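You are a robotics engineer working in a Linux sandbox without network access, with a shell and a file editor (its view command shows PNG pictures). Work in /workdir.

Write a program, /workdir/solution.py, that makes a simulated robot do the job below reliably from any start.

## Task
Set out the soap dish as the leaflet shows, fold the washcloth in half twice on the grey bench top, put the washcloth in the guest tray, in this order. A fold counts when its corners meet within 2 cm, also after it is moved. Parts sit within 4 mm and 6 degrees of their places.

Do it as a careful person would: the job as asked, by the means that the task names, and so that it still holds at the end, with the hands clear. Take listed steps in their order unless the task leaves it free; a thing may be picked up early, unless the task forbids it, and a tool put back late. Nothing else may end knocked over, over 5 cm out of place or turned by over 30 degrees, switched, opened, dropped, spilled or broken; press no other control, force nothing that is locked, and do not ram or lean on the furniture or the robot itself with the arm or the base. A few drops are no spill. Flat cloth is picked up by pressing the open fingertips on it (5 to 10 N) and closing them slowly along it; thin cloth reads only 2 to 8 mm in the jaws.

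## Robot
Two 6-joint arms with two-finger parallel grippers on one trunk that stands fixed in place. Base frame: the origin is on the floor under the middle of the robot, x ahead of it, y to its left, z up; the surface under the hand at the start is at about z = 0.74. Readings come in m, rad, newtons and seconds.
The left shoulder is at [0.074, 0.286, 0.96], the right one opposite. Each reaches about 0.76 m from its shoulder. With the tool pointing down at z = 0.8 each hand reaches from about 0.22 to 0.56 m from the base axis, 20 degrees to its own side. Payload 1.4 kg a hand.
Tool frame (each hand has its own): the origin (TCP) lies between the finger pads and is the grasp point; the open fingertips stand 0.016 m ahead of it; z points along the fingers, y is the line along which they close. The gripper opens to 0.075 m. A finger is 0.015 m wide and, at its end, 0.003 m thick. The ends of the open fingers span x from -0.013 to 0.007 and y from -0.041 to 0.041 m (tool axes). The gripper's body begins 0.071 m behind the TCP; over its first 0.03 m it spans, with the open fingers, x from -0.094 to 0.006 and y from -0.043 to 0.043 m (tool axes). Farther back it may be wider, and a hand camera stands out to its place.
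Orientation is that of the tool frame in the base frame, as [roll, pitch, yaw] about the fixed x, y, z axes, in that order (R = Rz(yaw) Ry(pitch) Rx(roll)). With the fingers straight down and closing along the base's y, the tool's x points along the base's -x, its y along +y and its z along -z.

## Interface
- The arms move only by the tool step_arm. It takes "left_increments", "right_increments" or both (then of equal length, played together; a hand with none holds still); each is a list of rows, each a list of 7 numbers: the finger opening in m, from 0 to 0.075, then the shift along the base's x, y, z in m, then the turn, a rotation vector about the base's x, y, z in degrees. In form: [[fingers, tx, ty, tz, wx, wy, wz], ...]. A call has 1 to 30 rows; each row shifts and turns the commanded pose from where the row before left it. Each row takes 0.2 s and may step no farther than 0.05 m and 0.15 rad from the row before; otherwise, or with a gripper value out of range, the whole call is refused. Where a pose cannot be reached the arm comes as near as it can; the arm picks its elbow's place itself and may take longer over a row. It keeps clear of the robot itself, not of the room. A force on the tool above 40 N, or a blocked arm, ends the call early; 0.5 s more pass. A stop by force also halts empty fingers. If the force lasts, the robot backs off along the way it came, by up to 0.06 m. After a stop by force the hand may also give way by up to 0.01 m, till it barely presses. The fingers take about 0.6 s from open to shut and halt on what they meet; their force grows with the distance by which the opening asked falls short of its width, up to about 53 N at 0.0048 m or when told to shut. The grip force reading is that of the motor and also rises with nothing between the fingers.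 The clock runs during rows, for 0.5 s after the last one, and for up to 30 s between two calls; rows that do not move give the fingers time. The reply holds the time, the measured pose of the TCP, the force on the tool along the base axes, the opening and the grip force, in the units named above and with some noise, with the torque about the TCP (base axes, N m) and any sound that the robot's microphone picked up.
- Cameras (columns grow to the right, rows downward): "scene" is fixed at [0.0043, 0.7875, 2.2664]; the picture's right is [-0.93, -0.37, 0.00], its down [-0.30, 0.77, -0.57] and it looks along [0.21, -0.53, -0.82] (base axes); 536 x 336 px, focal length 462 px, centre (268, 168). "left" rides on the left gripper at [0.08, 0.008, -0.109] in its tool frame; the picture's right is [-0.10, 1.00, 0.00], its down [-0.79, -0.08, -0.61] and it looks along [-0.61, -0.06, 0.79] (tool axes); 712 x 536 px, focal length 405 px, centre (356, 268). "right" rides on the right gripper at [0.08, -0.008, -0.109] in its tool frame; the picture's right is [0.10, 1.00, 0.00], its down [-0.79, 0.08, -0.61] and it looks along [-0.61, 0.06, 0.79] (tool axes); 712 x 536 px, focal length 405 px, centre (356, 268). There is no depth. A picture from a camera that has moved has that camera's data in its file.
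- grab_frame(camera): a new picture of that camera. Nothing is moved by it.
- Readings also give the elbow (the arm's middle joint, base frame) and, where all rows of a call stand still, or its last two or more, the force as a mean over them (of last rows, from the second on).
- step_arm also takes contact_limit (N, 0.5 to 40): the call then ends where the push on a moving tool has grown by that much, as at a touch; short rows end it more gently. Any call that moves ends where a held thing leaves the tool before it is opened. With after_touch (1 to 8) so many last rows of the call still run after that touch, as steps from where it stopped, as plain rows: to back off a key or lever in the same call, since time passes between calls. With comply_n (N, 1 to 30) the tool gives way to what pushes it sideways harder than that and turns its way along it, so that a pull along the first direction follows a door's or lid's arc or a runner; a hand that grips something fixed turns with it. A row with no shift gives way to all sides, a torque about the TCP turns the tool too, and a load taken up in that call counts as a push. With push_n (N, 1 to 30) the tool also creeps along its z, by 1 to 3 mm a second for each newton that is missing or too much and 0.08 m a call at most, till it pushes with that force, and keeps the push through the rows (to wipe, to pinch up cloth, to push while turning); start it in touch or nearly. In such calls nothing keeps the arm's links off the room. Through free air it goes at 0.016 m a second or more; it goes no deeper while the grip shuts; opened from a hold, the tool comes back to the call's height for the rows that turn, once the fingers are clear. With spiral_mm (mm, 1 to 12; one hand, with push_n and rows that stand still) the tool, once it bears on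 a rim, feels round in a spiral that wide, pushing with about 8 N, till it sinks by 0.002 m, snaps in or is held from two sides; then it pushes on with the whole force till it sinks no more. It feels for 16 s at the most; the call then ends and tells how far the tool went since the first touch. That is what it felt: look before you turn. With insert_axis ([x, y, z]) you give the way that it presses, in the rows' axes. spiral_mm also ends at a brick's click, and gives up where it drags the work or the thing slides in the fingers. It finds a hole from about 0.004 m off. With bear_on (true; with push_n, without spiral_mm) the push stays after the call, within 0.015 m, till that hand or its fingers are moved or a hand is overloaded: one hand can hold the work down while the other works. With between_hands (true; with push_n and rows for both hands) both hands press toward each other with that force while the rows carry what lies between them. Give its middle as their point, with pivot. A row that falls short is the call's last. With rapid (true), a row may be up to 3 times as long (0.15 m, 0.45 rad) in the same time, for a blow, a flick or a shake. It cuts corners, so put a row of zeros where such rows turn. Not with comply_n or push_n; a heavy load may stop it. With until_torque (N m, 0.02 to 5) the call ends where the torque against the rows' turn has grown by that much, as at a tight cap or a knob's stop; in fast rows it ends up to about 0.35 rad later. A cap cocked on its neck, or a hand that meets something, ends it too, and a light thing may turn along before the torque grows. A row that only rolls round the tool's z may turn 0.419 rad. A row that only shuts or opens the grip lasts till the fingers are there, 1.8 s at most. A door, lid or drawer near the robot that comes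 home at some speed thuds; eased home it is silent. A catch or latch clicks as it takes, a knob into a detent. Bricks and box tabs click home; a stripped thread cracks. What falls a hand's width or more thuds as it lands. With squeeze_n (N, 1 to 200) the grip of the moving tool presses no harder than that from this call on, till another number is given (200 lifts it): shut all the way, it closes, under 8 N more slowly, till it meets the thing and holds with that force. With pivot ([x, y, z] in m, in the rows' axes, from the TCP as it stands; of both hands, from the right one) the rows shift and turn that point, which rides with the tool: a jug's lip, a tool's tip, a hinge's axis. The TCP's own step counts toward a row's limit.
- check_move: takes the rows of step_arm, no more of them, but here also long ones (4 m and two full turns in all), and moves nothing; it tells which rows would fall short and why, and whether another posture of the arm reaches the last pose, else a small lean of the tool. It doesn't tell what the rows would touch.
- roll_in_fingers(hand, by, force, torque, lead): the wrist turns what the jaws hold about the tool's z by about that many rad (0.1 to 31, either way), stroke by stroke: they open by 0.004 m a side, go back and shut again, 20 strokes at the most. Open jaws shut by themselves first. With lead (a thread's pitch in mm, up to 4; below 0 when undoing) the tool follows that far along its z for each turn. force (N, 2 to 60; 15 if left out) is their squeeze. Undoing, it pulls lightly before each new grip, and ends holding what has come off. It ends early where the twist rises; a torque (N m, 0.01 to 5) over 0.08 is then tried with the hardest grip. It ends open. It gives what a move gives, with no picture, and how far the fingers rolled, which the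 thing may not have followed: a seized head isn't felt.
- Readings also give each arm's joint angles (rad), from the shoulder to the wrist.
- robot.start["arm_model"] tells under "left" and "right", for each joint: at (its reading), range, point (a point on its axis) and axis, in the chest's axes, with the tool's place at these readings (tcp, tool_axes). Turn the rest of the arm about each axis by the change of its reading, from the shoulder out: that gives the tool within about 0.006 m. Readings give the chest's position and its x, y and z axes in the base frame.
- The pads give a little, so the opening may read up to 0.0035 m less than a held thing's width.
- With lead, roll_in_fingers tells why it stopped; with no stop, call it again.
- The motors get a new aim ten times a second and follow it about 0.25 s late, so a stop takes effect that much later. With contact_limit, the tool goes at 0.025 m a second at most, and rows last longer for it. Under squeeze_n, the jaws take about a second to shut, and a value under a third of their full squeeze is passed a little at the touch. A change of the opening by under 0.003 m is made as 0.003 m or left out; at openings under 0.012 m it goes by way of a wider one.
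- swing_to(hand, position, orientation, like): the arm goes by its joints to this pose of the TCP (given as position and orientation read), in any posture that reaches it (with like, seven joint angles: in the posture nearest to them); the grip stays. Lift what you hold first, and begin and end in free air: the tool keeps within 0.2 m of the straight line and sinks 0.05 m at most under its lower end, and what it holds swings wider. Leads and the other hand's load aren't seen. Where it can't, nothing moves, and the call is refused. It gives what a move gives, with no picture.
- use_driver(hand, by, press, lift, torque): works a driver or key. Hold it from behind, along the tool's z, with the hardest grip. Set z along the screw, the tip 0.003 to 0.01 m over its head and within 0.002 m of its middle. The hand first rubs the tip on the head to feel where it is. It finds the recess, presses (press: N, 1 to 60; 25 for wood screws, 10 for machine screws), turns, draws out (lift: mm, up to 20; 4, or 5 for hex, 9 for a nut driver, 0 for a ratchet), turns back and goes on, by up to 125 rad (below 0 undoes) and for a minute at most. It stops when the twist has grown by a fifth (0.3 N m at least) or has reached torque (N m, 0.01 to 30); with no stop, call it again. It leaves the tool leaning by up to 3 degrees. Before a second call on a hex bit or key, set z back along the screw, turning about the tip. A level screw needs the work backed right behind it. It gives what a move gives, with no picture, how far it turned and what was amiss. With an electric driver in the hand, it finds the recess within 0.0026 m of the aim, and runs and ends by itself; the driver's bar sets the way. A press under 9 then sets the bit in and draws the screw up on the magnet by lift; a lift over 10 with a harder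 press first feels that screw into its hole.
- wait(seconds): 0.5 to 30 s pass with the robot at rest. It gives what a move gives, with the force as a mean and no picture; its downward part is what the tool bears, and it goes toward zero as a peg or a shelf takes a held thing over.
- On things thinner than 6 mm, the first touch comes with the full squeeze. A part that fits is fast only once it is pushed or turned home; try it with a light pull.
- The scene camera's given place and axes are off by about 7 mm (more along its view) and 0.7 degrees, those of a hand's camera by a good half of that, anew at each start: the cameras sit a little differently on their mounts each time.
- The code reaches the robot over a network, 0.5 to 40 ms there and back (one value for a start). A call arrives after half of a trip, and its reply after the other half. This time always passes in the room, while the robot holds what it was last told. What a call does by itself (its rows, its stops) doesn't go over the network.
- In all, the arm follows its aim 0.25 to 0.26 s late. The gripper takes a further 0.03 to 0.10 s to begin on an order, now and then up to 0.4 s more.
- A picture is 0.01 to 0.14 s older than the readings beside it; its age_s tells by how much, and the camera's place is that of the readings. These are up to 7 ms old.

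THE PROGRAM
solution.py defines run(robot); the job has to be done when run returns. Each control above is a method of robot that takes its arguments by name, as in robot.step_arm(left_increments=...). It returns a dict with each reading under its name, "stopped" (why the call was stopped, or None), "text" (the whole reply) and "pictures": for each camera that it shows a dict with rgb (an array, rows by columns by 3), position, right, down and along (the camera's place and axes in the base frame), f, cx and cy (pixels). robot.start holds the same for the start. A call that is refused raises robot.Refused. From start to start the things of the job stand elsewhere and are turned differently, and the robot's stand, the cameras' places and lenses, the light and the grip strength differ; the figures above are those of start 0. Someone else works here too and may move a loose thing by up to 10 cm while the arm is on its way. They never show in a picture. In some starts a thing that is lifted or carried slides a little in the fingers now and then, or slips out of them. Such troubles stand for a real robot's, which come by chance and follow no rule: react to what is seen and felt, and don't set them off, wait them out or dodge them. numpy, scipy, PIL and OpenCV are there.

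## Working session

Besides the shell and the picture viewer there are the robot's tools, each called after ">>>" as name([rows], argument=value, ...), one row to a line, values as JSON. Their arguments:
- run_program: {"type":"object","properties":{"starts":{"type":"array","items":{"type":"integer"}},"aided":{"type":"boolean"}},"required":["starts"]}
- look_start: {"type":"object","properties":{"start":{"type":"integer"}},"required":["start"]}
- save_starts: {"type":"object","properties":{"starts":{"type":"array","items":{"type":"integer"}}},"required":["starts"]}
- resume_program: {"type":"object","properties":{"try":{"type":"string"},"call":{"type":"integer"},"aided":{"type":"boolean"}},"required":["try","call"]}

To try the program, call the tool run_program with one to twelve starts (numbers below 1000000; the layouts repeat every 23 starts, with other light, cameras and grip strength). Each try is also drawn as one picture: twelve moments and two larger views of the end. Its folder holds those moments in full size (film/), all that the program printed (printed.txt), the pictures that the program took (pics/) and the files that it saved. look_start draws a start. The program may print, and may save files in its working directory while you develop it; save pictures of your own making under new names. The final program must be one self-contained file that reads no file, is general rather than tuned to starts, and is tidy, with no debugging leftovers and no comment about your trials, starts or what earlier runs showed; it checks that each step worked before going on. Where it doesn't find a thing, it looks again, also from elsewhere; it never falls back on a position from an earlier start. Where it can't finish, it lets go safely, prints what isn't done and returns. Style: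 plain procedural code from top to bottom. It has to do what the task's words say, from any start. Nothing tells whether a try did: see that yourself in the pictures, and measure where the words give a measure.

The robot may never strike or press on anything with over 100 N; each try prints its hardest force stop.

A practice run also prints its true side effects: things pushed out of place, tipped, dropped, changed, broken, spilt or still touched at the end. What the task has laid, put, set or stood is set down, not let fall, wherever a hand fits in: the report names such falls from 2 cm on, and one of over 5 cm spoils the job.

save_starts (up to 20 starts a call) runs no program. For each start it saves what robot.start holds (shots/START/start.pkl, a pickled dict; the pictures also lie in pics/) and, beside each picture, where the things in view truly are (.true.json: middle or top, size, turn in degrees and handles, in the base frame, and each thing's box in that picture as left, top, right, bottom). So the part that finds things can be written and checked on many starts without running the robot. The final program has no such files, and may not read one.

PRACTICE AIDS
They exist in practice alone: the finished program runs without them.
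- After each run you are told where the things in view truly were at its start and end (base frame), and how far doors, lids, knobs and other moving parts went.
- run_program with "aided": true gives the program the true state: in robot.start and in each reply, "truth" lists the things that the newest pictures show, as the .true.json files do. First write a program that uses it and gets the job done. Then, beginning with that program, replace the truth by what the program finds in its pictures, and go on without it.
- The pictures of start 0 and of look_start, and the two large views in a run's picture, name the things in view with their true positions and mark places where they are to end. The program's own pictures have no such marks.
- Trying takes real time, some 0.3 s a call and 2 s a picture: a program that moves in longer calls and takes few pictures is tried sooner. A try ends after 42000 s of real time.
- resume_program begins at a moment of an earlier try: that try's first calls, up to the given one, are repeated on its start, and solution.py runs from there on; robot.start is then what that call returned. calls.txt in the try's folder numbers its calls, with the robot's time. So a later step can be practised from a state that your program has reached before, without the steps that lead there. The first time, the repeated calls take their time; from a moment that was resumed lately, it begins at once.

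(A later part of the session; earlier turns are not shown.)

```bash
cd /workdir; cat src/40_parts.py
```

```text
# ------------------------------------------------------------------ choosing how to take a part

LEANS = np.arange(-20, 36, 5) * DEG
SIDES = (0, -3, 3, -6, 6)   # sideways tilts that a grip may have, in degrees
GRIP_HEIGHT = {"dish": 0.008, "rest": 0.011, "soap": 0.009}   # of the fingertips above a part's foot
SEAT = {"dish": TRAY_FLOOR, "rest": TRAY_FLOOR + 0.004, "soap": TRAY_FLOOR + 0.026}   # its foot in the tray
RIM = {"dish": DECK, "rest": TRAY_FLOOR + 0.0185, "soap": TRAY_FLOOR + 0.026}          # what it has to clear


def grip_on(name, lean, flip=0.0, side=0.0, height=0.0):
    """The fingertips' pose in a part's own frame."""
    return (max(height, GRIP_HEIGHT[name]) + 0.007 * abs(np.sin(lean))) * UP, tool_axes(flip, lean, side)


def grip_costs(hand, name, poses, sides=(0,)):
    """For each pose of a part and each lean: the cost of the best grip in reach, and its flip and side tilt."""
    choices = np.array([(flip, side * DEG) for flip in (0, np.pi) for side in sides])
    grips = [grip_on(name, lean, *choice) for lean in LEANS for choice in choices]
    tips = [compose(pose, grip) for pose in poses for grip in grips]
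    room = np.minimum(joints_for(hand, tips)[1], joints_for(hand, [raised(tip, 0.035) for tip in tips])[1])
    room = room.reshape(len(poses), len(LEANS), len(choices))
    costs = (abs(choices[:, 1]) / (2 * DEG) + ((LEANS[:, None] - 5 * DEG) / (22 * DEG)) ** 2
             + np.where(room > 0.015, 0.1 / (abs(room) + 0.05), np.inf))
    return costs.min(2), choices[costs.argmin(2)]


def clearance(without):
    """For each cell of the grid, how far it is to the bench's edges and to all things but this one."""
    free = ~BENCH["taken"] & (bench_margin(GRID) > -0.015)
    for name in THINGS.keys() - {without}:
        free &= beside(name) > 0
    return ndimage.distance_transform_edt(free) * CELL


def seat_of(name, tray):
    return compose(tray, flat_pose(0, POCKET_Y, SEAT[name], 0))


def at_seat(name):
    return np.linalg.norm(THINGS[name][0] - seat_of(name, THINGS["tray"])[0]) < 0.02


def plan_carry(name):
    """The hand and lean for a part, and the free spot to take it to first if it can't go to the tray at once."""
    take = {hand: grip_costs(hand, name, [THINGS[name]], SIDES)[0][0] for hand in HANDS}
    put = grip_costs("right", name, [seat_of(name, THINGS["tray"])], SIDES + (-9, 9))[0][0]
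    plans = [((take["right"] + put).min(), "right", LEANS[(take["right"] + put).argmin()], None)]
    free = clearance(name)[::10, ::10]
    cells = GRID[::10, ::10]
    near = (free > 0.055) & (cells[..., 0] < 0.58) & (cells[..., 1] > THINGS["tray"][0][1])
    near &= np.linalg.norm(cells - ARM["right"]["point"][0][:2], axis=2) < 0.62
    spots = [flat_pose(*cell, BENCH_Z, yaw) for cell in cells[near] for yaw in np.arange(0, np.pi, 15 * DEG)]
    if spots and plans[0][0] > 5 and not at_seat(name):
        there = {hand: grip_costs(hand, name, spots)[0] for hand in HANDS}
        onwards = (there["right"] + put).min(1) + np.repeat(0.1 / np.minimum(free[near], 0.08), 12)
        for hand in HANDS:
            costs = take[hand] + there[hand] + onwards[:, None]
            spot, lean = np.unravel_index(costs.argmin(), costs.shape)
            plans.append((costs.min() + 2, hand, LEANS[lean], spots[spot]))
    cost, *plan = min(plans, key=lambda plan: plan[0])
    dbg("plan", name, [(round(float(p[0]), 1), p[1], round(p[2] / DEG), p[3] and ps(p[3])) for p in plans])
    return plan if np.isfinite(cost) else None


# ------------------------------------------------------------------ moving a part

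def holds(hand, name):
    return abs(ARM[hand]["width"] - SHAPES[name]["size"][1] + 0.001) < 0.006


def take_part(hand, name, lean):
    """Grips a part and lifts it a little. Gives its pose in the hand, or None."""
    pose, again = THINGS[name], at_seat(name)
    flip, side = grip_costs(hand, name, [pose], SIDES + (-9, 9))[1][0, abs(LEANS - lean).argmin()]
    height = RIM[name] + 0.003 + BENCH_Z - pose[0][2] if again else 0.0
    grip = grip_on(name, lean, flip, side, height)
    park(OTHER[hand])
    ARM[hand]["grip"] = OPEN if again else min(OPEN, SHAPES[name]["size"][1] + 0.02)
    travel(hand, raised(compose(pose, grip), 0.045), 0.85)
    for above in (0.022, 0.0):
        found = measure(still_look(hand), name, pose, 0.02)
        if found and apart(found["pose"], pose) < 0.025:
            pose = levelled(found["pose"], found["pose"][0][2])
        elif not again:
            return back_off(hand)
        dbg("take", name, ps(pose), "hand", ps(hand_pose(hand)))
        move({hand: raised(compose(pose, grip), above)}, 0.008, 0.0015)
    MARKS.pop(name, None)
    dbg("grip at", (hand_pose(hand)[0] - compose(pose, grip)[0]) * 1000, miss(hand, compose(pose, grip)))
    set_grip(hand, 0.0, 8, squeeze_n=25)
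    dbg("width", ARM[hand]["width"])
    if not holds(hand, name):
        return let_go(hand)
    held = compose(inverse(hand_pose(hand)), pose)
    move({hand: raised(hand_pose(hand), 0.03)}, 0.01)
    upright = inverse(grip_on(name, lean, flip))
    return part_in_hand(still_look(hand), name, (held[0] * [1, 0, 1], upright[1])) or let_go(hand)


def part_in_hand(view, name, held, thorough=True):
    """Measures anew how a part lies in the hand; None if it is gone."""
    if not holds(view["camera"], name):
        return None
    part, spread = compose(view["hand"], held), np.r_[0.005, 0.003, 0.003, 1.5 * DEG, 5 * DEG, 2 * DEG]
    slips = ((0, 0), (-0.01, 0), (0.01, 0), (0, -0.2), (0, 0.2))
    for count, share in ((1, 0.6), (5, 0.42))[thorough:]:
        starts = [compose(part, (shift * X, turn(pitch * Y))) for shift, pitch in slips[:count]]
        found = best_fit(view, name, starts, spread, 0.005, {}, share, 15)
        if found:
            dbg("held", name, compose(inverse(part), found["pose"])[0] * 1000, turn_of(part[1].T @ found["pose"][1]) / DEG)
            return compose(inverse(view["hand"]), found["pose"])
    return held


def let_go(hand):
    set_grip(hand, OPEN, 4)
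    back_off(hand)


def hand_for(hand, goal, held):
    """The fingertips' pose that puts the held part at the goal, tipped sideways if it is out of reach otherwise."""
    for side in (0, -2, 2, -4, 4, -6, 6, -9, 9):
        tipped = goal[0] + 0.029 * abs(side) * DEG * UP, goal[1] @ turn(side * DEG * X)
        pose = compose(tipped, inverse(held))
        if in_reach(hand, [pose, raised(pose, 0.02)], 0.005):
            return pose
    return None


def carry(hand, held, goal, height):
    """Takes the held part to this height over the goal, turned the way that is in reach. Gives that goal."""
    def ease(end):
        pose = compose(end, inverse(held))
        facing = abs(wrap(yaw_of(pose[1]) + np.pi - bearing(hand, end[0]))) < 2.1
        return joints_for(hand, [pose])[1][0] + (hand_for(hand, end, held) is not None) + facing

    goal = max(goal, compose(goal, flat_pose(0, 0, 0, np.pi)), key=ease)
    travel(hand, raised(hand_for(hand, goal, held) or compose(goal, inverse(held)), height), 0.84)
    return goal


def set_on_bench(hand, name, held, spot):
    """Sets the held part down at a spot, or beside it if something has come to lie there."""
    for _ in range(4):
        spot = carry(hand, held, spot, 0.025)
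        held = part_in_hand(still_look(hand), name, held)
        if not held:
            break
        THINGS[name] = spot
        move({hand: raised(compose(spot, inverse(held)), -0.005)}, 0.005, touching=True)
        dbg("set on bench", compose(hand_pose(hand), held)[0][2] - BENCH_Z)
        if compose(hand_pose(hand), held)[0][2] < BENCH_Z + 0.008:
            break
        BENCH["taken"] |= np.linalg.norm(GRID - spot[0][:2], axis=2) < 0.04
        cells = GRID[clearance(name) > 0.055]
        spot = np.r_[min(cells, key=lambda cell: np.linalg.norm(cell - spot[0][:2] + [0.02, 0])), BENCH_Z], spot[1]
    let_go(hand)
    return bool(held)


def draw_pose(hand, name, outwards, behind):
    """The pose of the shut fingertips behind a part or on it, and their tilt; None if that is out of reach."""
    (position, axes), size = THINGS[name], SHAPES[name]["size"]
    if behind:
        spot = position + (size[1] / 2 + 0.022) * outwards + 0.012 * UP
    else:
        spot = position - 0.2 * size[0] * axes[:, 0] * (axes[:, 0] @ outwards)
        spot[2] += 0.007 if name == "dish" else size[2] + 0.003
    yaw = bearing(hand, spot)
    for tilt in np.arange(24 if behind else 15, 47, 2) * DEG:
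        pose = tipped((spot, tool_axes(yaw + wrap(yaw_of(axes) - yaw, np.pi))), heading(yaw), tilt)
        if in_reach(hand, [pose, raised(pose, 0.02)], 0.15 if tilt < 40 * DEG else 0.0):
            return pose, tilt
    return None


def plan_draw(name):
    """How to slide a part into reach: the hand, its pose, the shift, and whether it hooks behind the part.
    A pressed fingertip draws a part along its length only, since sideways it would tip it over."""
    (position, axes), free, plans = THINGS[name], clearance(name), []
    lengths = np.array([0.04, 0.06, 0.08, 0.1])
    for angle in np.arange(0, 360, 15):
        outwards, behind = axes @ heading(angle * DEG), name != "dish" and angle % 180 == 90
        if outwards[0] < 0.2 or not (behind or name == "dish" or abs(wrap(angle, 180)) <= 30):
            continue
        ends = [(position - length * outwards, axes) for length in lengths]
        room = np.minimum.accumulate([free[tuple(((end[0][:2] - GRID[0, 0]) // CELL).astype(int))] for end in ends])
        costs = np.min([grip_costs(hand, name, ends)[0].min(1) for hand in HANDS] + [np.full(4, 12.0)], axis=0)
        costs += lengths / 0.04 + np.maximum(0.05 - room, 0) / 0.005 + 2 * abs(np.sin(angle * DEG))
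        for hand in HANDS:
            start = draw_pose(hand, name, outwards, behind)
            if start and outwards @ heading(bearing(hand, position)) > 0.3:
                plans.append((costs.min() + (start[1] / (25 * DEG)) ** 2, hand, start[0],
                              -(lengths[costs.argmin()] + 0.01) * outwards, behind))
    dbg("draws", [(round(float(p[0]), 1), p[1], p[3][:2].round(3).tolist(), p[4]) for p in sorted(plans, key=lambda p: p[0])[:3]])
    return min(plans, key=lambda plan: plan[0])[1:] if plans else None


def draw_nearer(name):
    """Slides a part that is out of reach towards the robot with the shut fingertips."""
    plan, (position, axes) = plan_draw(name), THINGS[name]
    if not plan:
        return
    hand, pose, shift, behind = plan
    park(OTHER[hand])
    ARM[hand]["grip"] = OPEN
    travel(hand, (pose[0] - (0.075 if behind else 0.045) * pose[1][:, 2] + 0.02 * UP, pose[1]), 0.85)
    found = measure(still_look(hand), name, THINGS[name], 0.02)
    if not found:
        return back_off(hand)
    pose = pose[0] + found["pose"][0] - position, pose[1]
    set_grip(hand, 0.0, 4, squeeze_n=25)
    move({hand: raised(pose, 0.022 if behind else 0.008)}, 0.01, 0.003)
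    move({hand: pose}, 0.005, touching=True)
    if not behind:
        press([hand], 4)
    dbg("draw", name, hand, shift, ps(hand_pose(hand)), pose[0], pose[1][:, 2])
    end = (pose if behind else hand_pose(hand))[0] + shift
    move({hand: (end, pose[1])}, 0.005, touching=True, push=0 if behind else 4)
    dbg("drawn", ps(hand_pose(hand)))
    if behind:
        move({hand: raised((end - 0.008 * unit(shift), pose[1]), 0.02)}, 0.008)
    move({hand: (hand_pose(hand)[0] - 0.02 * pose[1][:, 2] + 0.04 * UP, pose[1])}, 0.01)
    set_grip(hand, OPEN, 3)
    MARKS.pop(name, None)
    THINGS[name] = position + shift - 0.01 * unit(shift), axes


# ------------------------------------------------------------------ seating a part

LEVEL = np.eye(3)


def around(name, tray, part=None):
    """The tray and the parts that come before this one, in their places; also this one, if its pose is given."""
    things = {"tray": tray} | {other: seat_of(other, tray) for other in PARTS[:PARTS.index(name)]}
    return things | {name: part} if part else things


def without(things, name):
    return {other: pose for other, pose in things.items() if other != name}


def tray_in_view(view, things, anew):
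    """The tray's pose as a close picture shows it; with anew it is searched for, as it may have been moved."""
    tray, spread = things["tray"], np.r_[0.003, 0.003, 0.002, 0.5 * DEG, 0.5 * DEG, 0.7 * DEG] * (2 if anew else 0.5)
    starts = [tray]
    if anew:
        starts += [turned_like(pose, tray) for pose in candidates([view], "tray", 1, tray[0], 0.12)]
        starts += [compose(tray, (shift, LEVEL)) for shift in (0.012 * Y, -0.012 * Y, 0.008 * X, -0.008 * X)]
    found = best_fit(view, "tray", starts, spread, 0.007 if anew else 0.0025, without(things, "tray"), 0.5, 40)
    dbg("tray in view", found and (compose(inverse(tray), found["pose"])[0] * 1000, turn_of(tray[1].T @ found["pose"][1]) / DEG))
    return found and found["pose"]


def tray_by_dish(view, things, anew):
    """The tray's pose as the dish in its pocket shows it."""
    spread = np.r_[0.003, 0.003, 0.002, 0.5 * DEG, 0.5 * DEG, 0.7 * DEG] * (1.5 if anew else 0.5)
    found = best_fit(view, "dish", [things["dish"]], spread, 0.005 if anew else 0.003, without(things, "dish"), 0.55, 22)
    dbg("dish in view", found and (compose(inverse(things["dish"]), found["pose"])[0] * 1000, turn_of(things["dish"][1].T @ found["pose"][1]) / DEG))
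    return found and compose(found["pose"], inverse(flat_pose(0, POCKET_Y, SEAT["dish"], 0)))


def look_at_seat(hand, name, job, anew=False):
    """Measures the held part and its seat in one picture and notes them in job; False if one of them is gone."""
    view = still_look(hand)
    job["held"] = part_in_hand(view, name, job["held"], anew)
    if not job["held"]:
        return False
    part, seen = compose(view["hand"], job["held"]), None
    if anew or name == "dish":
        seen = tray_in_view(view, around(name, job["tray"], part), anew)
    if name != "dish":
        seen = tray_by_dish(view, around(name, seen or job["tray"], part), anew) or seen
    job["tray"] = seen or job["tray"]
    seat = seat_of(name, job["tray"])
    if name == "soap":
        seat = compose(seat, (ASKEW["rest"][:3] * [0.6, 0.6, 0], yaw_matrix(0.6 * ASKEW["rest"][5])))
    job.update(part=part, seat=turned_like(seat, part))
    job["lies"] = compose(inverse(job["seat"]), part)
    dbg("lies", name, job["lies"][0] * 1000, turn_of(job["lies"][1]) / DEG, true_lie(name))
    return bool(seen) or not anew


def hand_over_seat(hand, job, lie):
    """The fingertips' pose that gives the held part this pose in its seat's frame."""
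    goal = compose(job["seat"], lie)
    return hand_for(hand, goal, job["held"]) or compose(goal, inverse(job["held"]))


def hover(hand, name, job, lie):
    move({hand: hand_over_seat(hand, job, lie)}, 0.008, 0.0015)
    return look_at_seat(hand, name, job)


def line_up(hand, name, job, lie, within):
    """Nudges the held part, at its present height, till the pictures show it over this place."""
    for _ in range(4):
        shift = job["seat"][1] @ (lie[0] - job["lies"][0]) * [1, 1, 0]
        yaw = wrap(yaw_of(lie[1]) - yaw_of(job["lies"][1]))
        astray = np.linalg.norm([*shift, 0.04 * yaw])
        if astray < within:
            break
        if astray > 0.006:
            move({hand: (hand_pose(hand)[0] + shift, yaw_matrix(yaw) @ hand_pose(hand)[1])}, 0.008, 0.0015)
        else:
            nudge(hand, job["part"][0], shift, yaw)
        if not look_at_seat(hand, name, job):
            return False
    return True


def sink(hand, name, job, heights):
    """Lowers the held part straight down, by way of these heights over its seat, and looks where it has got to."""
    start, height = hand_pose(hand), job["lies"][0][2]
    for lower in heights:
        settle(hand, raised(start, lower - height), 0.0011)
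    return look_at_seat(hand, name, job)


def lower_dish(hand, job):
    """Dips a corner of the dish into the pocket and slides it against both walls. Let go, it then drops in."""
    half = SHAPES["dish"]["size"] / 2

    def dipped(corner, height, gap=0.0045):
        axes, low = turn([-8 * DEG * corner[1], 5 * DEG * corner[0], 0]), corner * half
        return low - axes @ low - gap * corner + height * UP, axes

    def ease(corner):
        poses = [compose(compose(job["seat"], dipped(corner, 0.005, gap)), inverse(job["held"])) for gap in (0.0045, -0.006)]
        return min(*joints_for(hand, poses)[1], 0.1) - max(np.arccos(-poses[0][1][2, 2]) - 25 * DEG, 0) / 4

    def depth():
        return compose(job["lies"], (corner * half, LEVEL))[0][2]

    corner = max((x * X + y * Y for x in (1, -1) for y in (1, -1)), key=ease)
    over, inside = dipped(corner, 0.012), dipped(corner, 0.0022)
    dbg("corner", corner, ease(corner), over[0] * 1000)
    for _ in range(3):
        if not (hover(hand, "dish", job, over) and line_up(hand, "dish", job, over, 0.0015)
                and sink(hand, "dish", job, [inside[0][2]])):
            return
        if depth() < 0.0048:
            break
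    for beyond in (0.003, 0.007, 0.012):
        short = (corner * -job["lies"][0])[:2]
        dbg("low corner", depth() * 1000, short * 1000)
        if short.max() < 0.0002 or depth() > 0.0065:
            break
        way = corner * np.r_[np.maximum(short, 0) + np.where(short > 0.0002, beyond, 0.002), 0]
        nudge(hand, job["part"][0], job["seat"][1] @ way * [1, 1, 0] + (0.0025 - depth()) * UP)
        if not look_at_seat(hand, "dish", job, True):
            break


def lower_rest(hand, job):
    """Lowers the rest till it is well inside the dish, with the fingertips still above the rim."""
    depth, aim = RIM["rest"] - SEAT["rest"], 0.0
    for _ in range(4):
        over = aim * X + (depth + 0.003) * UP, LEVEL
        if not (hover(hand, "rest", job, over) and line_up(hand, "rest", job, over, 0.001)):
            return
        before = job["held"]
        if not sink(hand, "rest", job, [depth, 0.0065]):
            return
        risen = (before[1].T @ job["held"][1])[2, 0]   # its front end, if the rim has tipped it in the fingers
        if abs(risen) > 0.07:
            aim -= 0.002 * np.sign(risen)
        elif job["lies"][0][2] < depth - 0.004:
            line_up(hand, "rest", job, (0 * X, LEVEL), 0.0013)
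            return


def lower_soap(hand, job):
    over = 0.005 * UP, LEVEL
    if hover(hand, "soap", job, over) and line_up(hand, "soap", job, over, 0.0015) and sink(hand, "soap", job, [0.0015]):
        line_up(hand, "soap", job, over, 0.0011)


def set_in_tray(hand, name, held):
    """Takes the held part to its seat, lines it up in pictures that show both, lowers it and lets go."""
    job, depth = {"held": held}, RIM[name] - SEAT[name]
    for last in (False, True):
        job["tray"] = THINGS["tray"]
        carry(hand, job["held"], seat_of(name, job["tray"]), depth + 0.035)
        if look_at_seat(hand, name, job, True) or not job["held"] or last:
            break
        back_off(hand)
        find_tray_with(OTHER[hand])
    if job["held"] and hover(hand, name, job, ((depth + 0.016) * UP, LEVEL)):
        {"dish": lower_dish, "rest": lower_rest, "soap": lower_soap}[name](hand, job)
    let_go(hand)
    if job["held"]:
        THINGS[name] = job["seat"]
        note_tray(job["tray"])
    return bool(job["held"])


def note_tray(pose):
    """The tray slides easily; once it has, it is a new landmark."""
    if apart(pose, THINGS["tray"], 0.1) > 0.005:
        MARKS.pop("tray", None)
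        THINGS["tray"] = levelled(pose, BENCH_Z)


def find_tray_with(hand):
    """Looks for the tray near its last place, with the hand that holds nothing."""
    guess = THINGS["tray"]
    for distance in (0.42, 0.36):
        found = measure(go_look(hand, guess[0], distance, lean=-20 * DEG, floor=0.88), "tray", guess, 0.14)
        if found:
            guess = found["pose"]
    note_tray(guess)
    park(hand)


def fits_at_seat(view, name):
    """Fits a part as if it sat in its seat, on the rim, and with each end or side on the rim.
    For each of these: the share of its edges that fit, and its shift and turn from the seat."""
    tray = tray_in_view(view, around(name, THINGS["tray"], seat_of(name, THINGS["tray"])), True)
    if not tray:
        return None
    note_tray(tray)
    if name != "dish":
        tray = tray_by_dish(view, around(name, tray, seat_of(name, tray)), True) or tray
    seat, rise, size = seat_of(name, tray), RIM[name] - SEAT[name], SHAPES[name]["size"]
    lies = [(0 * UP, LEVEL), (rise * UP, LEVEL)]
    lies += [(0.004 * way + rise / 2 * UP, turn(np.cross(way, UP) * rise / abs(way @ size))) for way in (X, -X, Y, -Y)]
    spread = np.r_[0.003, 0.003, 0.002, 1.5 * DEG, 1.5 * DEG, 3 * DEG]
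    fits = [fit(view, name, compose(seat, lie), spread, 0.005, around(name, tray)) for lie in lies]
    if not all(fits):
        return None
    lies = [compose(inverse(seat), found["pose"]) for found in fits]
    return np.array([np.r_[found["share"], lie[0], turn_of(lie[1])] for found, lie in zip(fits, lies)])


def is_seated(name, slack):
    """Looks from two sides whether a part sits in its place, and notes where it is; None if it doesn't show there."""
    tables = []
    for swing, lean in np.array([(15, -20), (-30, 10), (50, -5)]) * DEG:
        view = go_look("right", seat_of(name, THINGS["tray"])[0], 0.2, swing, lean, above=10 * DEG, floor=0.83)
        table = fits_at_seat(view, name) if view else None
        tables += [] if table is None else [table]
        if len(tables) == 2:
            break
    if not tables:
        return None
    table = np.mean(tables, axis=0)
    best = table[np.argmax(table[:, 0] + 0.03 * (np.arange(len(table)) == 0))]
    dbg("seated", name, len(tables), table[:, 0].round(2), best[1:4] * 1000, best[4:] / DEG, true_lie(name))
    if best[0] < {"dish": 0.5, "rest": 0.3, "soap": 0.42}[name]:
        return None
    ASKEW[name] = best[1:]
    THINGS[name] = compose(seat_of(name, THINGS["tray"]), (best[1:4], turn(best[4:])))
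    astray = best[1:3] + {"dish": 0, "rest": 0.5 * ASKEW["dish"][:2], "soap": -0.5 * ASKEW["rest"][:2]}[name]
    within = {"dish": 0.0032, "rest": 0.003, "soap": 0.0024}[name]
    return bool(max(np.linalg.norm(astray) / within, best[3] / 0.0035, np.linalg.norm(best[4:6]) / (3.2 * DEG),
                    abs(best[6]) / (4 * DEG)) < slack)


def bring_to_tray(name):
    """Takes a part from where it is to its seat, by way of a nearer spot if need be."""
    for _ in range(7):
        plan = plan_carry(name)
        if plan:
            hand, lean, spot = plan
            held = take_part(hand, name, lean)
            if held and spot and set_on_bench(hand, name, held, spot):
                continue
            if held and not spot and set_in_tray(hand, name, held):
                return True
        else:
            draw_nearer(name)
        if not find(name):
            break
    return False


def set_out(name):
    """Sets a part in its place, and sets it anew while the pictures show it askew."""
    for slack in (1.0, 1.0, 1.0, 1.1, 1.2, 1.3, 1.5):
        if not bring_to_tray(name):
            break
        seated = is_seated(name, slack)
        if seated:
            return True
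        if seated is None and not find(name):
            break
    return False
```

```bash
cd /workdir; ls runs | tail -15; for d in runs/031_*; do echo $d $(grep SUMMARY $d/dbg.txt | sed 's/.*|\(.*|.*\)/\1/' | cut -c1-200); done
```

```text
028_start3
029_start3
030_start3
031_start23
031_start24
031_start25
031_start27
031_start29
031_start30
031_start31
031_start34
031_start35
031_start38
031_start40
031_start45
runs/031_start23 s s s s s F267 H9 Q12 S27 (-5, True) | s s time up
runs/031_start24 [907] SUMMARY dish True 150 rest False 435 soap False 535 d[191,-135,193]77/6 r[194,-133,200]77/3 s[187,-202,-31]-34/0 | s s s s time up
runs/031_start25 [867] SUMMARY dish True 197 rest True 279 soap True 352 d[-1,1,0]0/0 r[-2,-2,0]0/0 s[-2,0,0]0/0 | s s s s s s s F267 H11 Q17 time up
runs/031_start27 [816] SUMMARY dish True 130 rest True 222 soap True 305 d[0,0,0]-1/0 r[-1,-2,0]-1/0 s[-2,-1,0]0/0 | s s s s s s s s F267 H7 time up
runs/031_start29 [848] SUMMARY dish True 158 rest True 253 soap True 326 d[0,-1,0]0/0 r[0,-2,0]-2/0 s[0,-1,0]-1/0 | s s s F248 H21 Q285 s s s time up
runs/031_start30 [805] SUMMARY dish True 199 rest True 291 soap True 351 d[0,0,0]0/0 r[1,-1,0]0/0 s[0,2,0]1/0 | s s s s s s s s s time up
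runs/031_start31 s s s s F266 H6 Q25 S106 (11, False) | s time up
runs/031_start34 [735] SUMMARY dish True 136 rest True 203 soap True 278 d[0,1,0]-1/0 r[0,2,0]-1/0 s[0,1,0]0/0 | s s s s s s s s s s F130 gave up
runs/031_start35 [827] SUMMARY dish True 176 rest True 253 soap True 323 d[0,-1,0]1/0 r[0,-2,0]0/0 s[0,-1,0]0/0 | s s s s F269 H6 Q278 s s F268 H5 time up
runs/031_start38 [912] SUMMARY dish True 128 rest False 211 soap False 489 d[-2,-1,0]0/0 r[404,-449,-9]74/0 s[-1,-3,-22]-2/0 | s s s s F267 H6 s F263 H8 Q11 time up
runs/031_start40 [1145] SUMMARY dish True 185 rest False 379 soap False 798 d[0,0,0]1/0 r[-54,-87,-4]-61/5 s[148,-174,-31]5/17 | s s s s s F260 time up
runs/031_start45 [887] SUMMARY dish True 160 rest True 247 soap True 314 d[0,0,0]0/0 r[-1,-1,0]0/0 s[-2,-2,0]2/0 | s s s F267 H12 Q287 s s s s time up
```

```bash
cd /workdir; python3 dev/pn.py 031 2>&1 | tail -30; grep -h "CLOTH" runs/031_*/dbg.txt | grep -E "CLOTH (turned|wall|in|tray) " | cut -c1-220
```

```text
(-1, 0) 37 / 38 [('l', 22, 22), ('r', 15, 16)]
(-1, 20) 13 / 13 [('l', 5, 5), ('r', 8, 8)]
(-1, 45) 4 / 4 [('l', 2, 2), ('r', 2, 2)]
(-1, 70) 0 / 3 [('l', 0, 0), ('r', 0, 3)]
(0, 0) 2 / 2 [('l', 2, 2), ('r', 0, 0)]
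(0, 20) 6 / 6 [('l', 6, 6), ('r', 0, 0)]
(0, 45) 1 / 1 [('l', 1, 1), ('r', 0, 0)]
(0, 70) 1 / 1 [('l', 0, 0), ('r', 1, 1)]
(1, 0) 4 / 5 [('l', 0, 0), ('r', 4, 5)]
(1, 20) 9 / 12 [('l', 0, 0), ('r', 9, 12)]
(1, 45) 2 / 2 [('l', 0, 0), ('r', 2, 2)]
(1, 90) 1 / 1 [('l', 0, 0), ('r', 1, 1)]
(2, 0) 9 / 12 [('l', 2, 2), ('r', 7, 10)]
(2, 20) 3 / 3 [('l', 1, 1), ('r', 2, 2)]
(3, 0) 7 / 58 [('l', 7, 57), ('r', 0, 1)]
(3, 20) 9 / 25 [('l', 9, 25), ('r', 0, 0)]
(3, 45) 1 / 1 [('l', 1, 1), ('r', 0, 0)]
(3, 70) 1 / 1 [('l', 1, 1), ('r', 0, 0)]
[705] CLOTH turned [[492, 86, 16], [490, 86, 9], [491, 77, 3], [480, 84, 22]] d03 14 d12 11 d01 7 d23 23 d02 16 d13 17 open 0.2600 top 0.0360 w [0.07, 0.0] t 1261.1000
[731] CLOTH wall [[451, -177, 52], [456, -188, 45], [454, -191, 17], [433, -175, 63]] d03 21 d12 28 d01 14 d23 53 d02 38 d13 32 open 0.1100 top 0.1870 w [0.07, 0.0068] t 1312.0000
[734] CLOTH in [[499, -230, 20], [504, -228, 15], [483, -220, 9], [486, -240, 26]] d03 17 d12 23 d01 7 d23 26 d02 22 d13 24 open 0.2600 top 0.0640 w [0.07, 0.0068] t 1318.0000
[744] CLOTH tray [[499, -231, 20], [504, -229, 15], [482, -221, 9], [489, -247, 26]] d03 20 d12 24 d01 7 d23 32 d02 23 d13 26 open 0.2800 top 0.0390 w [0.07, 0.0] t 1330.5000
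[843] CLOTH turned [[537, 94, 6], [532, 82, 3], [521, 89, 22], [533, 86, 16]] d03 13 d12 23 d01 13 d23 14 d02 23 d13 14 open 0.2600 top 0.0330 w [0.0699, 0.0] t 1562.7000
[738] CLOTH turned [[504, 54, 12], [485, 69, 10], [484, 63, 3], [496, 54, 23]] d03 14 d12 9 d01 24 d23 25 d02 24 d13 23 open 0.2600 top 0.0330 w [0.0698, 0.0] t 1330.7000
[764] CLOTH wall [[479, -171, 35], [406, -84, 10], [407, -93, 3], [482, -159, 65]] d03 32 d12 11 d01 116 d23 118 d02 111 d13 120 open 0.1400 top 0.1810 w [0.0698, 0.0043] t 1378.9000
[767] CLOTH in [[482, -220, 21], [406, -157, 46], [402, -157, 37], [478, -229, 29]] d03 13 d12 10 d01 102 d23 105 d02 103 d13 103 open 0.3100 top 0.0480 w [0.0698, 0.0043] t 1385.5000
[777] CLOTH tray [[483, -220, 21], [406, -158, 48], [402, -158, 38], [478, -229, 29]] d03 13 d12 11 d01 102 d23 104 d02 103 d13 103 open 0.3200 top 0.0480 w [0.0698, 0.0] t 1401.7000
[793] CLOTH tray [[500, -251, 20], [423, -190, 38], [416, -190, 29], [497, -261, 29]] d03 14 d12 11 d01 100 d23 108 d02 104 d13 103 open 0.3200 top 0.0430 w [0.0698, 0.0] t 1426.4000
[808] CLOTH tray [[499, -251, 21], [423, -190, 38], [416, -190, 29], [496, -260, 29]] d03 12 d12 11 d01 99 d23 106 d02 103 d13 102 open 0.3200 top 0.0430 w [0.0698, 0.0] t 1448.0000
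```

```bash
cd /workdir; for r in 029_start3 030_start3; do echo $r; grep -E "CLOTH|closed|pressed|carry at|BOX" runs/$r/dbg.txt | cut -c1-230; done; grep -E "CLOTH|closed|pressed|carry at|BOX|over " runs/031_start23/dbg.txt | awk -F'[][]' '$2>=660 && $2<=745' | cut -c1-230; sed -n '/def take_folded/,/^def tow/p' src_before_031/50_cloth.py
```

```text
029_start3
[410] carry at (0.3376 0.1034 0.7612 | -88.0) 
[418] pressed r: along 0.1 across 0.5 z 5.5 tilt -0.04 yaw 0.1 w 60.3 | 
[419] closed r: along -0.7 across 1.3 z -1.0 tilt -0.10 yaw -0.2 w 7.3 | 
[420] CLOTH pinched [[449, 26, 17], [450, 29, 9], [445, 31, 3], [441, 33, 26]] d03 14 d12 8 d01 9 d23 23 d02 15 d13 20 open 0.2500 top 0.0320 w [0.0, 0.0073] t 702.1000
[433] CLOTH hanging [[606, -308, 3], [584, -319, 3], [573, -319, 3], [617, -297, 23]] d03 25 d12 11 d01 25 d23 53 d02 35 d13 44 open 0.1300 top 0.1370 w [0.0, 0.0068] t 717.2000
[435] CLOTH draped [[541, -326, 20], [536, -337, 13], [531, -332, 8], [526, -318, 30]] d03 20 d12 9 d01 14 d23 27 d02 17 d13 27 open 0.2700 top 0.0370 w [0.0, 0.0068] t 721.2000
030_start3
[372] CLOTH gripped [[448, 319, 19], [451, 49, 10], [447, 51, 4], [441, 317, 14]] d03 9 d12 7 d01 270 d23 266 d02 268 d13 268 open 0.5100 top 0.0270 w [0.0046, 0.0] t 615.2000
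[376] CLOTH down [[446, 52, 41], [444, 35, 10], [440, 37, 4], [439, 55, 40]] d03 8 d12 7 d01 35 d23 40 d02 40 d13 36 open 0.2600 top 0.0410 w [0.0046, 0.0] t 624.6000
[402] carry at (0.4064 -0.0371 0.7612 | 176.7) 
[408] pressed r: along 0.9 across 1.5 z 2.8 tilt 0.12 yaw 0.0 w 59.4 | 
[409] closed r: along -0.7 across 1.2 z -4.1 tilt -0.64 yaw 0.4 w 6.5 | 
[410] CLOTH pinched [[477, 86, 17], [478, 81, 9], [476, 77, 3], [465, 84, 24]] d03 14 d12 7 d01 9 d23 25 d02 17 d13 20 open 0.2500 top 0.0340 w [0.0699, 0.0065] t 694.5000
[413] CLOTH wall [[473, -99, 16], [475, -105, 8], [475, -109, 3], [463, -108, 20]] d03 14 d12 6 d01 10 d23 21 d02 17 d13 17 open 0.2400 top 0.0690 w [0.0699, 0.0062] t 700.2000
[416] CLOTH in [[486, -180, 23], [490, -190, 14], [488, -192, 8], [475, -195, 30]] d03 20 d12 7 d01 14 d23 26 d02 19 d13 22 open 0.2600 top 0.0350 w [0.0699, 0.0046] t 703.0000
[675] CLOTH gripped [[431, 318, 20], [427, 46, 10], [419, 43, 3], [424, 315, 14]] d03 10 d12 11 d01 272 d23 272 d02 276 d13 269 open 0.5100 top 0.0300 w [0.0058, 0.0] t 1197.3000
[679] CLOTH down [[420, 43, 39], [422, 31, 10], [414, 28, 3], [413, 48, 37]] d03 9 d12 11 d01 31 d23 39 d02 39 d13 33 open 0.2600 top 0.0390 w [0.0058, 0.0] t 1206.7000
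[691] CLOTH look 2 [[419, 27, 16], [421, 30, 9], [413, 27, 3], [414, 38, 22]] d03 13 d12 10 d01 8 d23 22 d02 14 d13 17 open 0.2600 top 0.0380 w [0.0, 0.0] t 1231.7000
[691] BOX 2 (0.3704 0.1055 0.7400 | -6.8) size [141. 137.] stray 5 gaps [5. 2. 7. 7.] corners [[293, 47], [431, 28], [450, 167], [308, 180]] 0.2591 
[705] CLOTH turned [[492, 86, 16], [490, 86, 9], [491, 77, 3], [480, 84, 22]] d03 14 d12 11 d01 7 d23 23 d02 16 d13 17 open 0.2600 top 0.0360 w [0.07, 0.0] t 1261.1000
[721] carry at (0.3991 -0.0005 0.7725 | 159.6) 
[723] over r: along -0.1 across -0.2 z 8.6 tilt -0.06 yaw -0.0 w 75.1 | 
[725] pressed r: along 4.9 across 1.1 z 5.1 tilt 1.49 yaw 0.4 w 74.8 | 
[726] closed r: along 3.3 across 0.7 z -1.2 tilt 0.81 yaw 0.2 w 7.8 | 
[727] CLOTH pinched [[492, 86, 16], [490, 86, 9], [491, 78, 3], [480, 84, 22]] d03 14 d12 10 d01 7 d23 23 d02 15 d13 17 open 0.2500 top 0.0470 w [0.07, 0.0078] t 1303.0000
[731] CLOTH wall [[451, -177, 52], [456, -188, 45], [454, -191, 17], [433, -175, 63]] d03 21 d12 28 d01 14 d23 53 d02 38 d13 32 open 0.1100 top 0.1870 w [0.07, 0.0068] t 1312.0000
[734] CLOTH in [[499, -230, 20], [504, -228, 15], [483, -220, 9], [486, -240, 26]] d03 17 d12 23 d01 7 d23 26 d02 22 d13 24 open 0.2600 top 0.0640 w [0.07, 0.0068] t 1318.0000
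[744] CLOTH tray [[499, -231, 20], [504, -229, 15], [482, -221, 9], [489, -247, 26]] d03 20 d12 24 d01 7 d23 32 d02 23 d13 26 open 0.2800 top 0.0390 w [0.07, 0.0] t 1330.5000
[744] BOX tray (0.4820 -0.3233 0.7400 | 32.7) size [142. 146.] stray 10 gaps [ 1. 10. 11. 10.] corners [[467, -412], [583, -353], [504, -224], [374, -304]] well [ 0.4696 -0.3203  0.745 ] -0.0054 
def take_folded(box):
    """Pinches all layers at the middle of the side that the first fold made."""
    box = box_in(close_view("right", box), box, 0.012)
    if not box:
        return False
    inwards, (tilt, inset, opening) = box["pose"][1][:, 0], TRY["take"]
    point = box["corners"][[0, 3]].mean(0) + inset * inwards + opening / 2 * np.sin(tilt * DEG) * UP
    pose = tipped((point, tool_axes(yaw_of(box["pose"][1]) - np.pi / 2)), inwards, tilt * DEG)
    ARM["right"]["grip"] = opening
    travel("right", (point - 0.05 * pose[1][:, 2] + 0.02 * UP, pose[1]), 0.84)
    dbg("carry at", ps(pose), still_look("right") and "")
    if not pinch({"right": pose}, 0.002, 1.5):
        release(["right"])
        return False
    dbg("pinched", cloth_log("pinched"), look("right") and "")
    return True


def tow_into_tray():
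```

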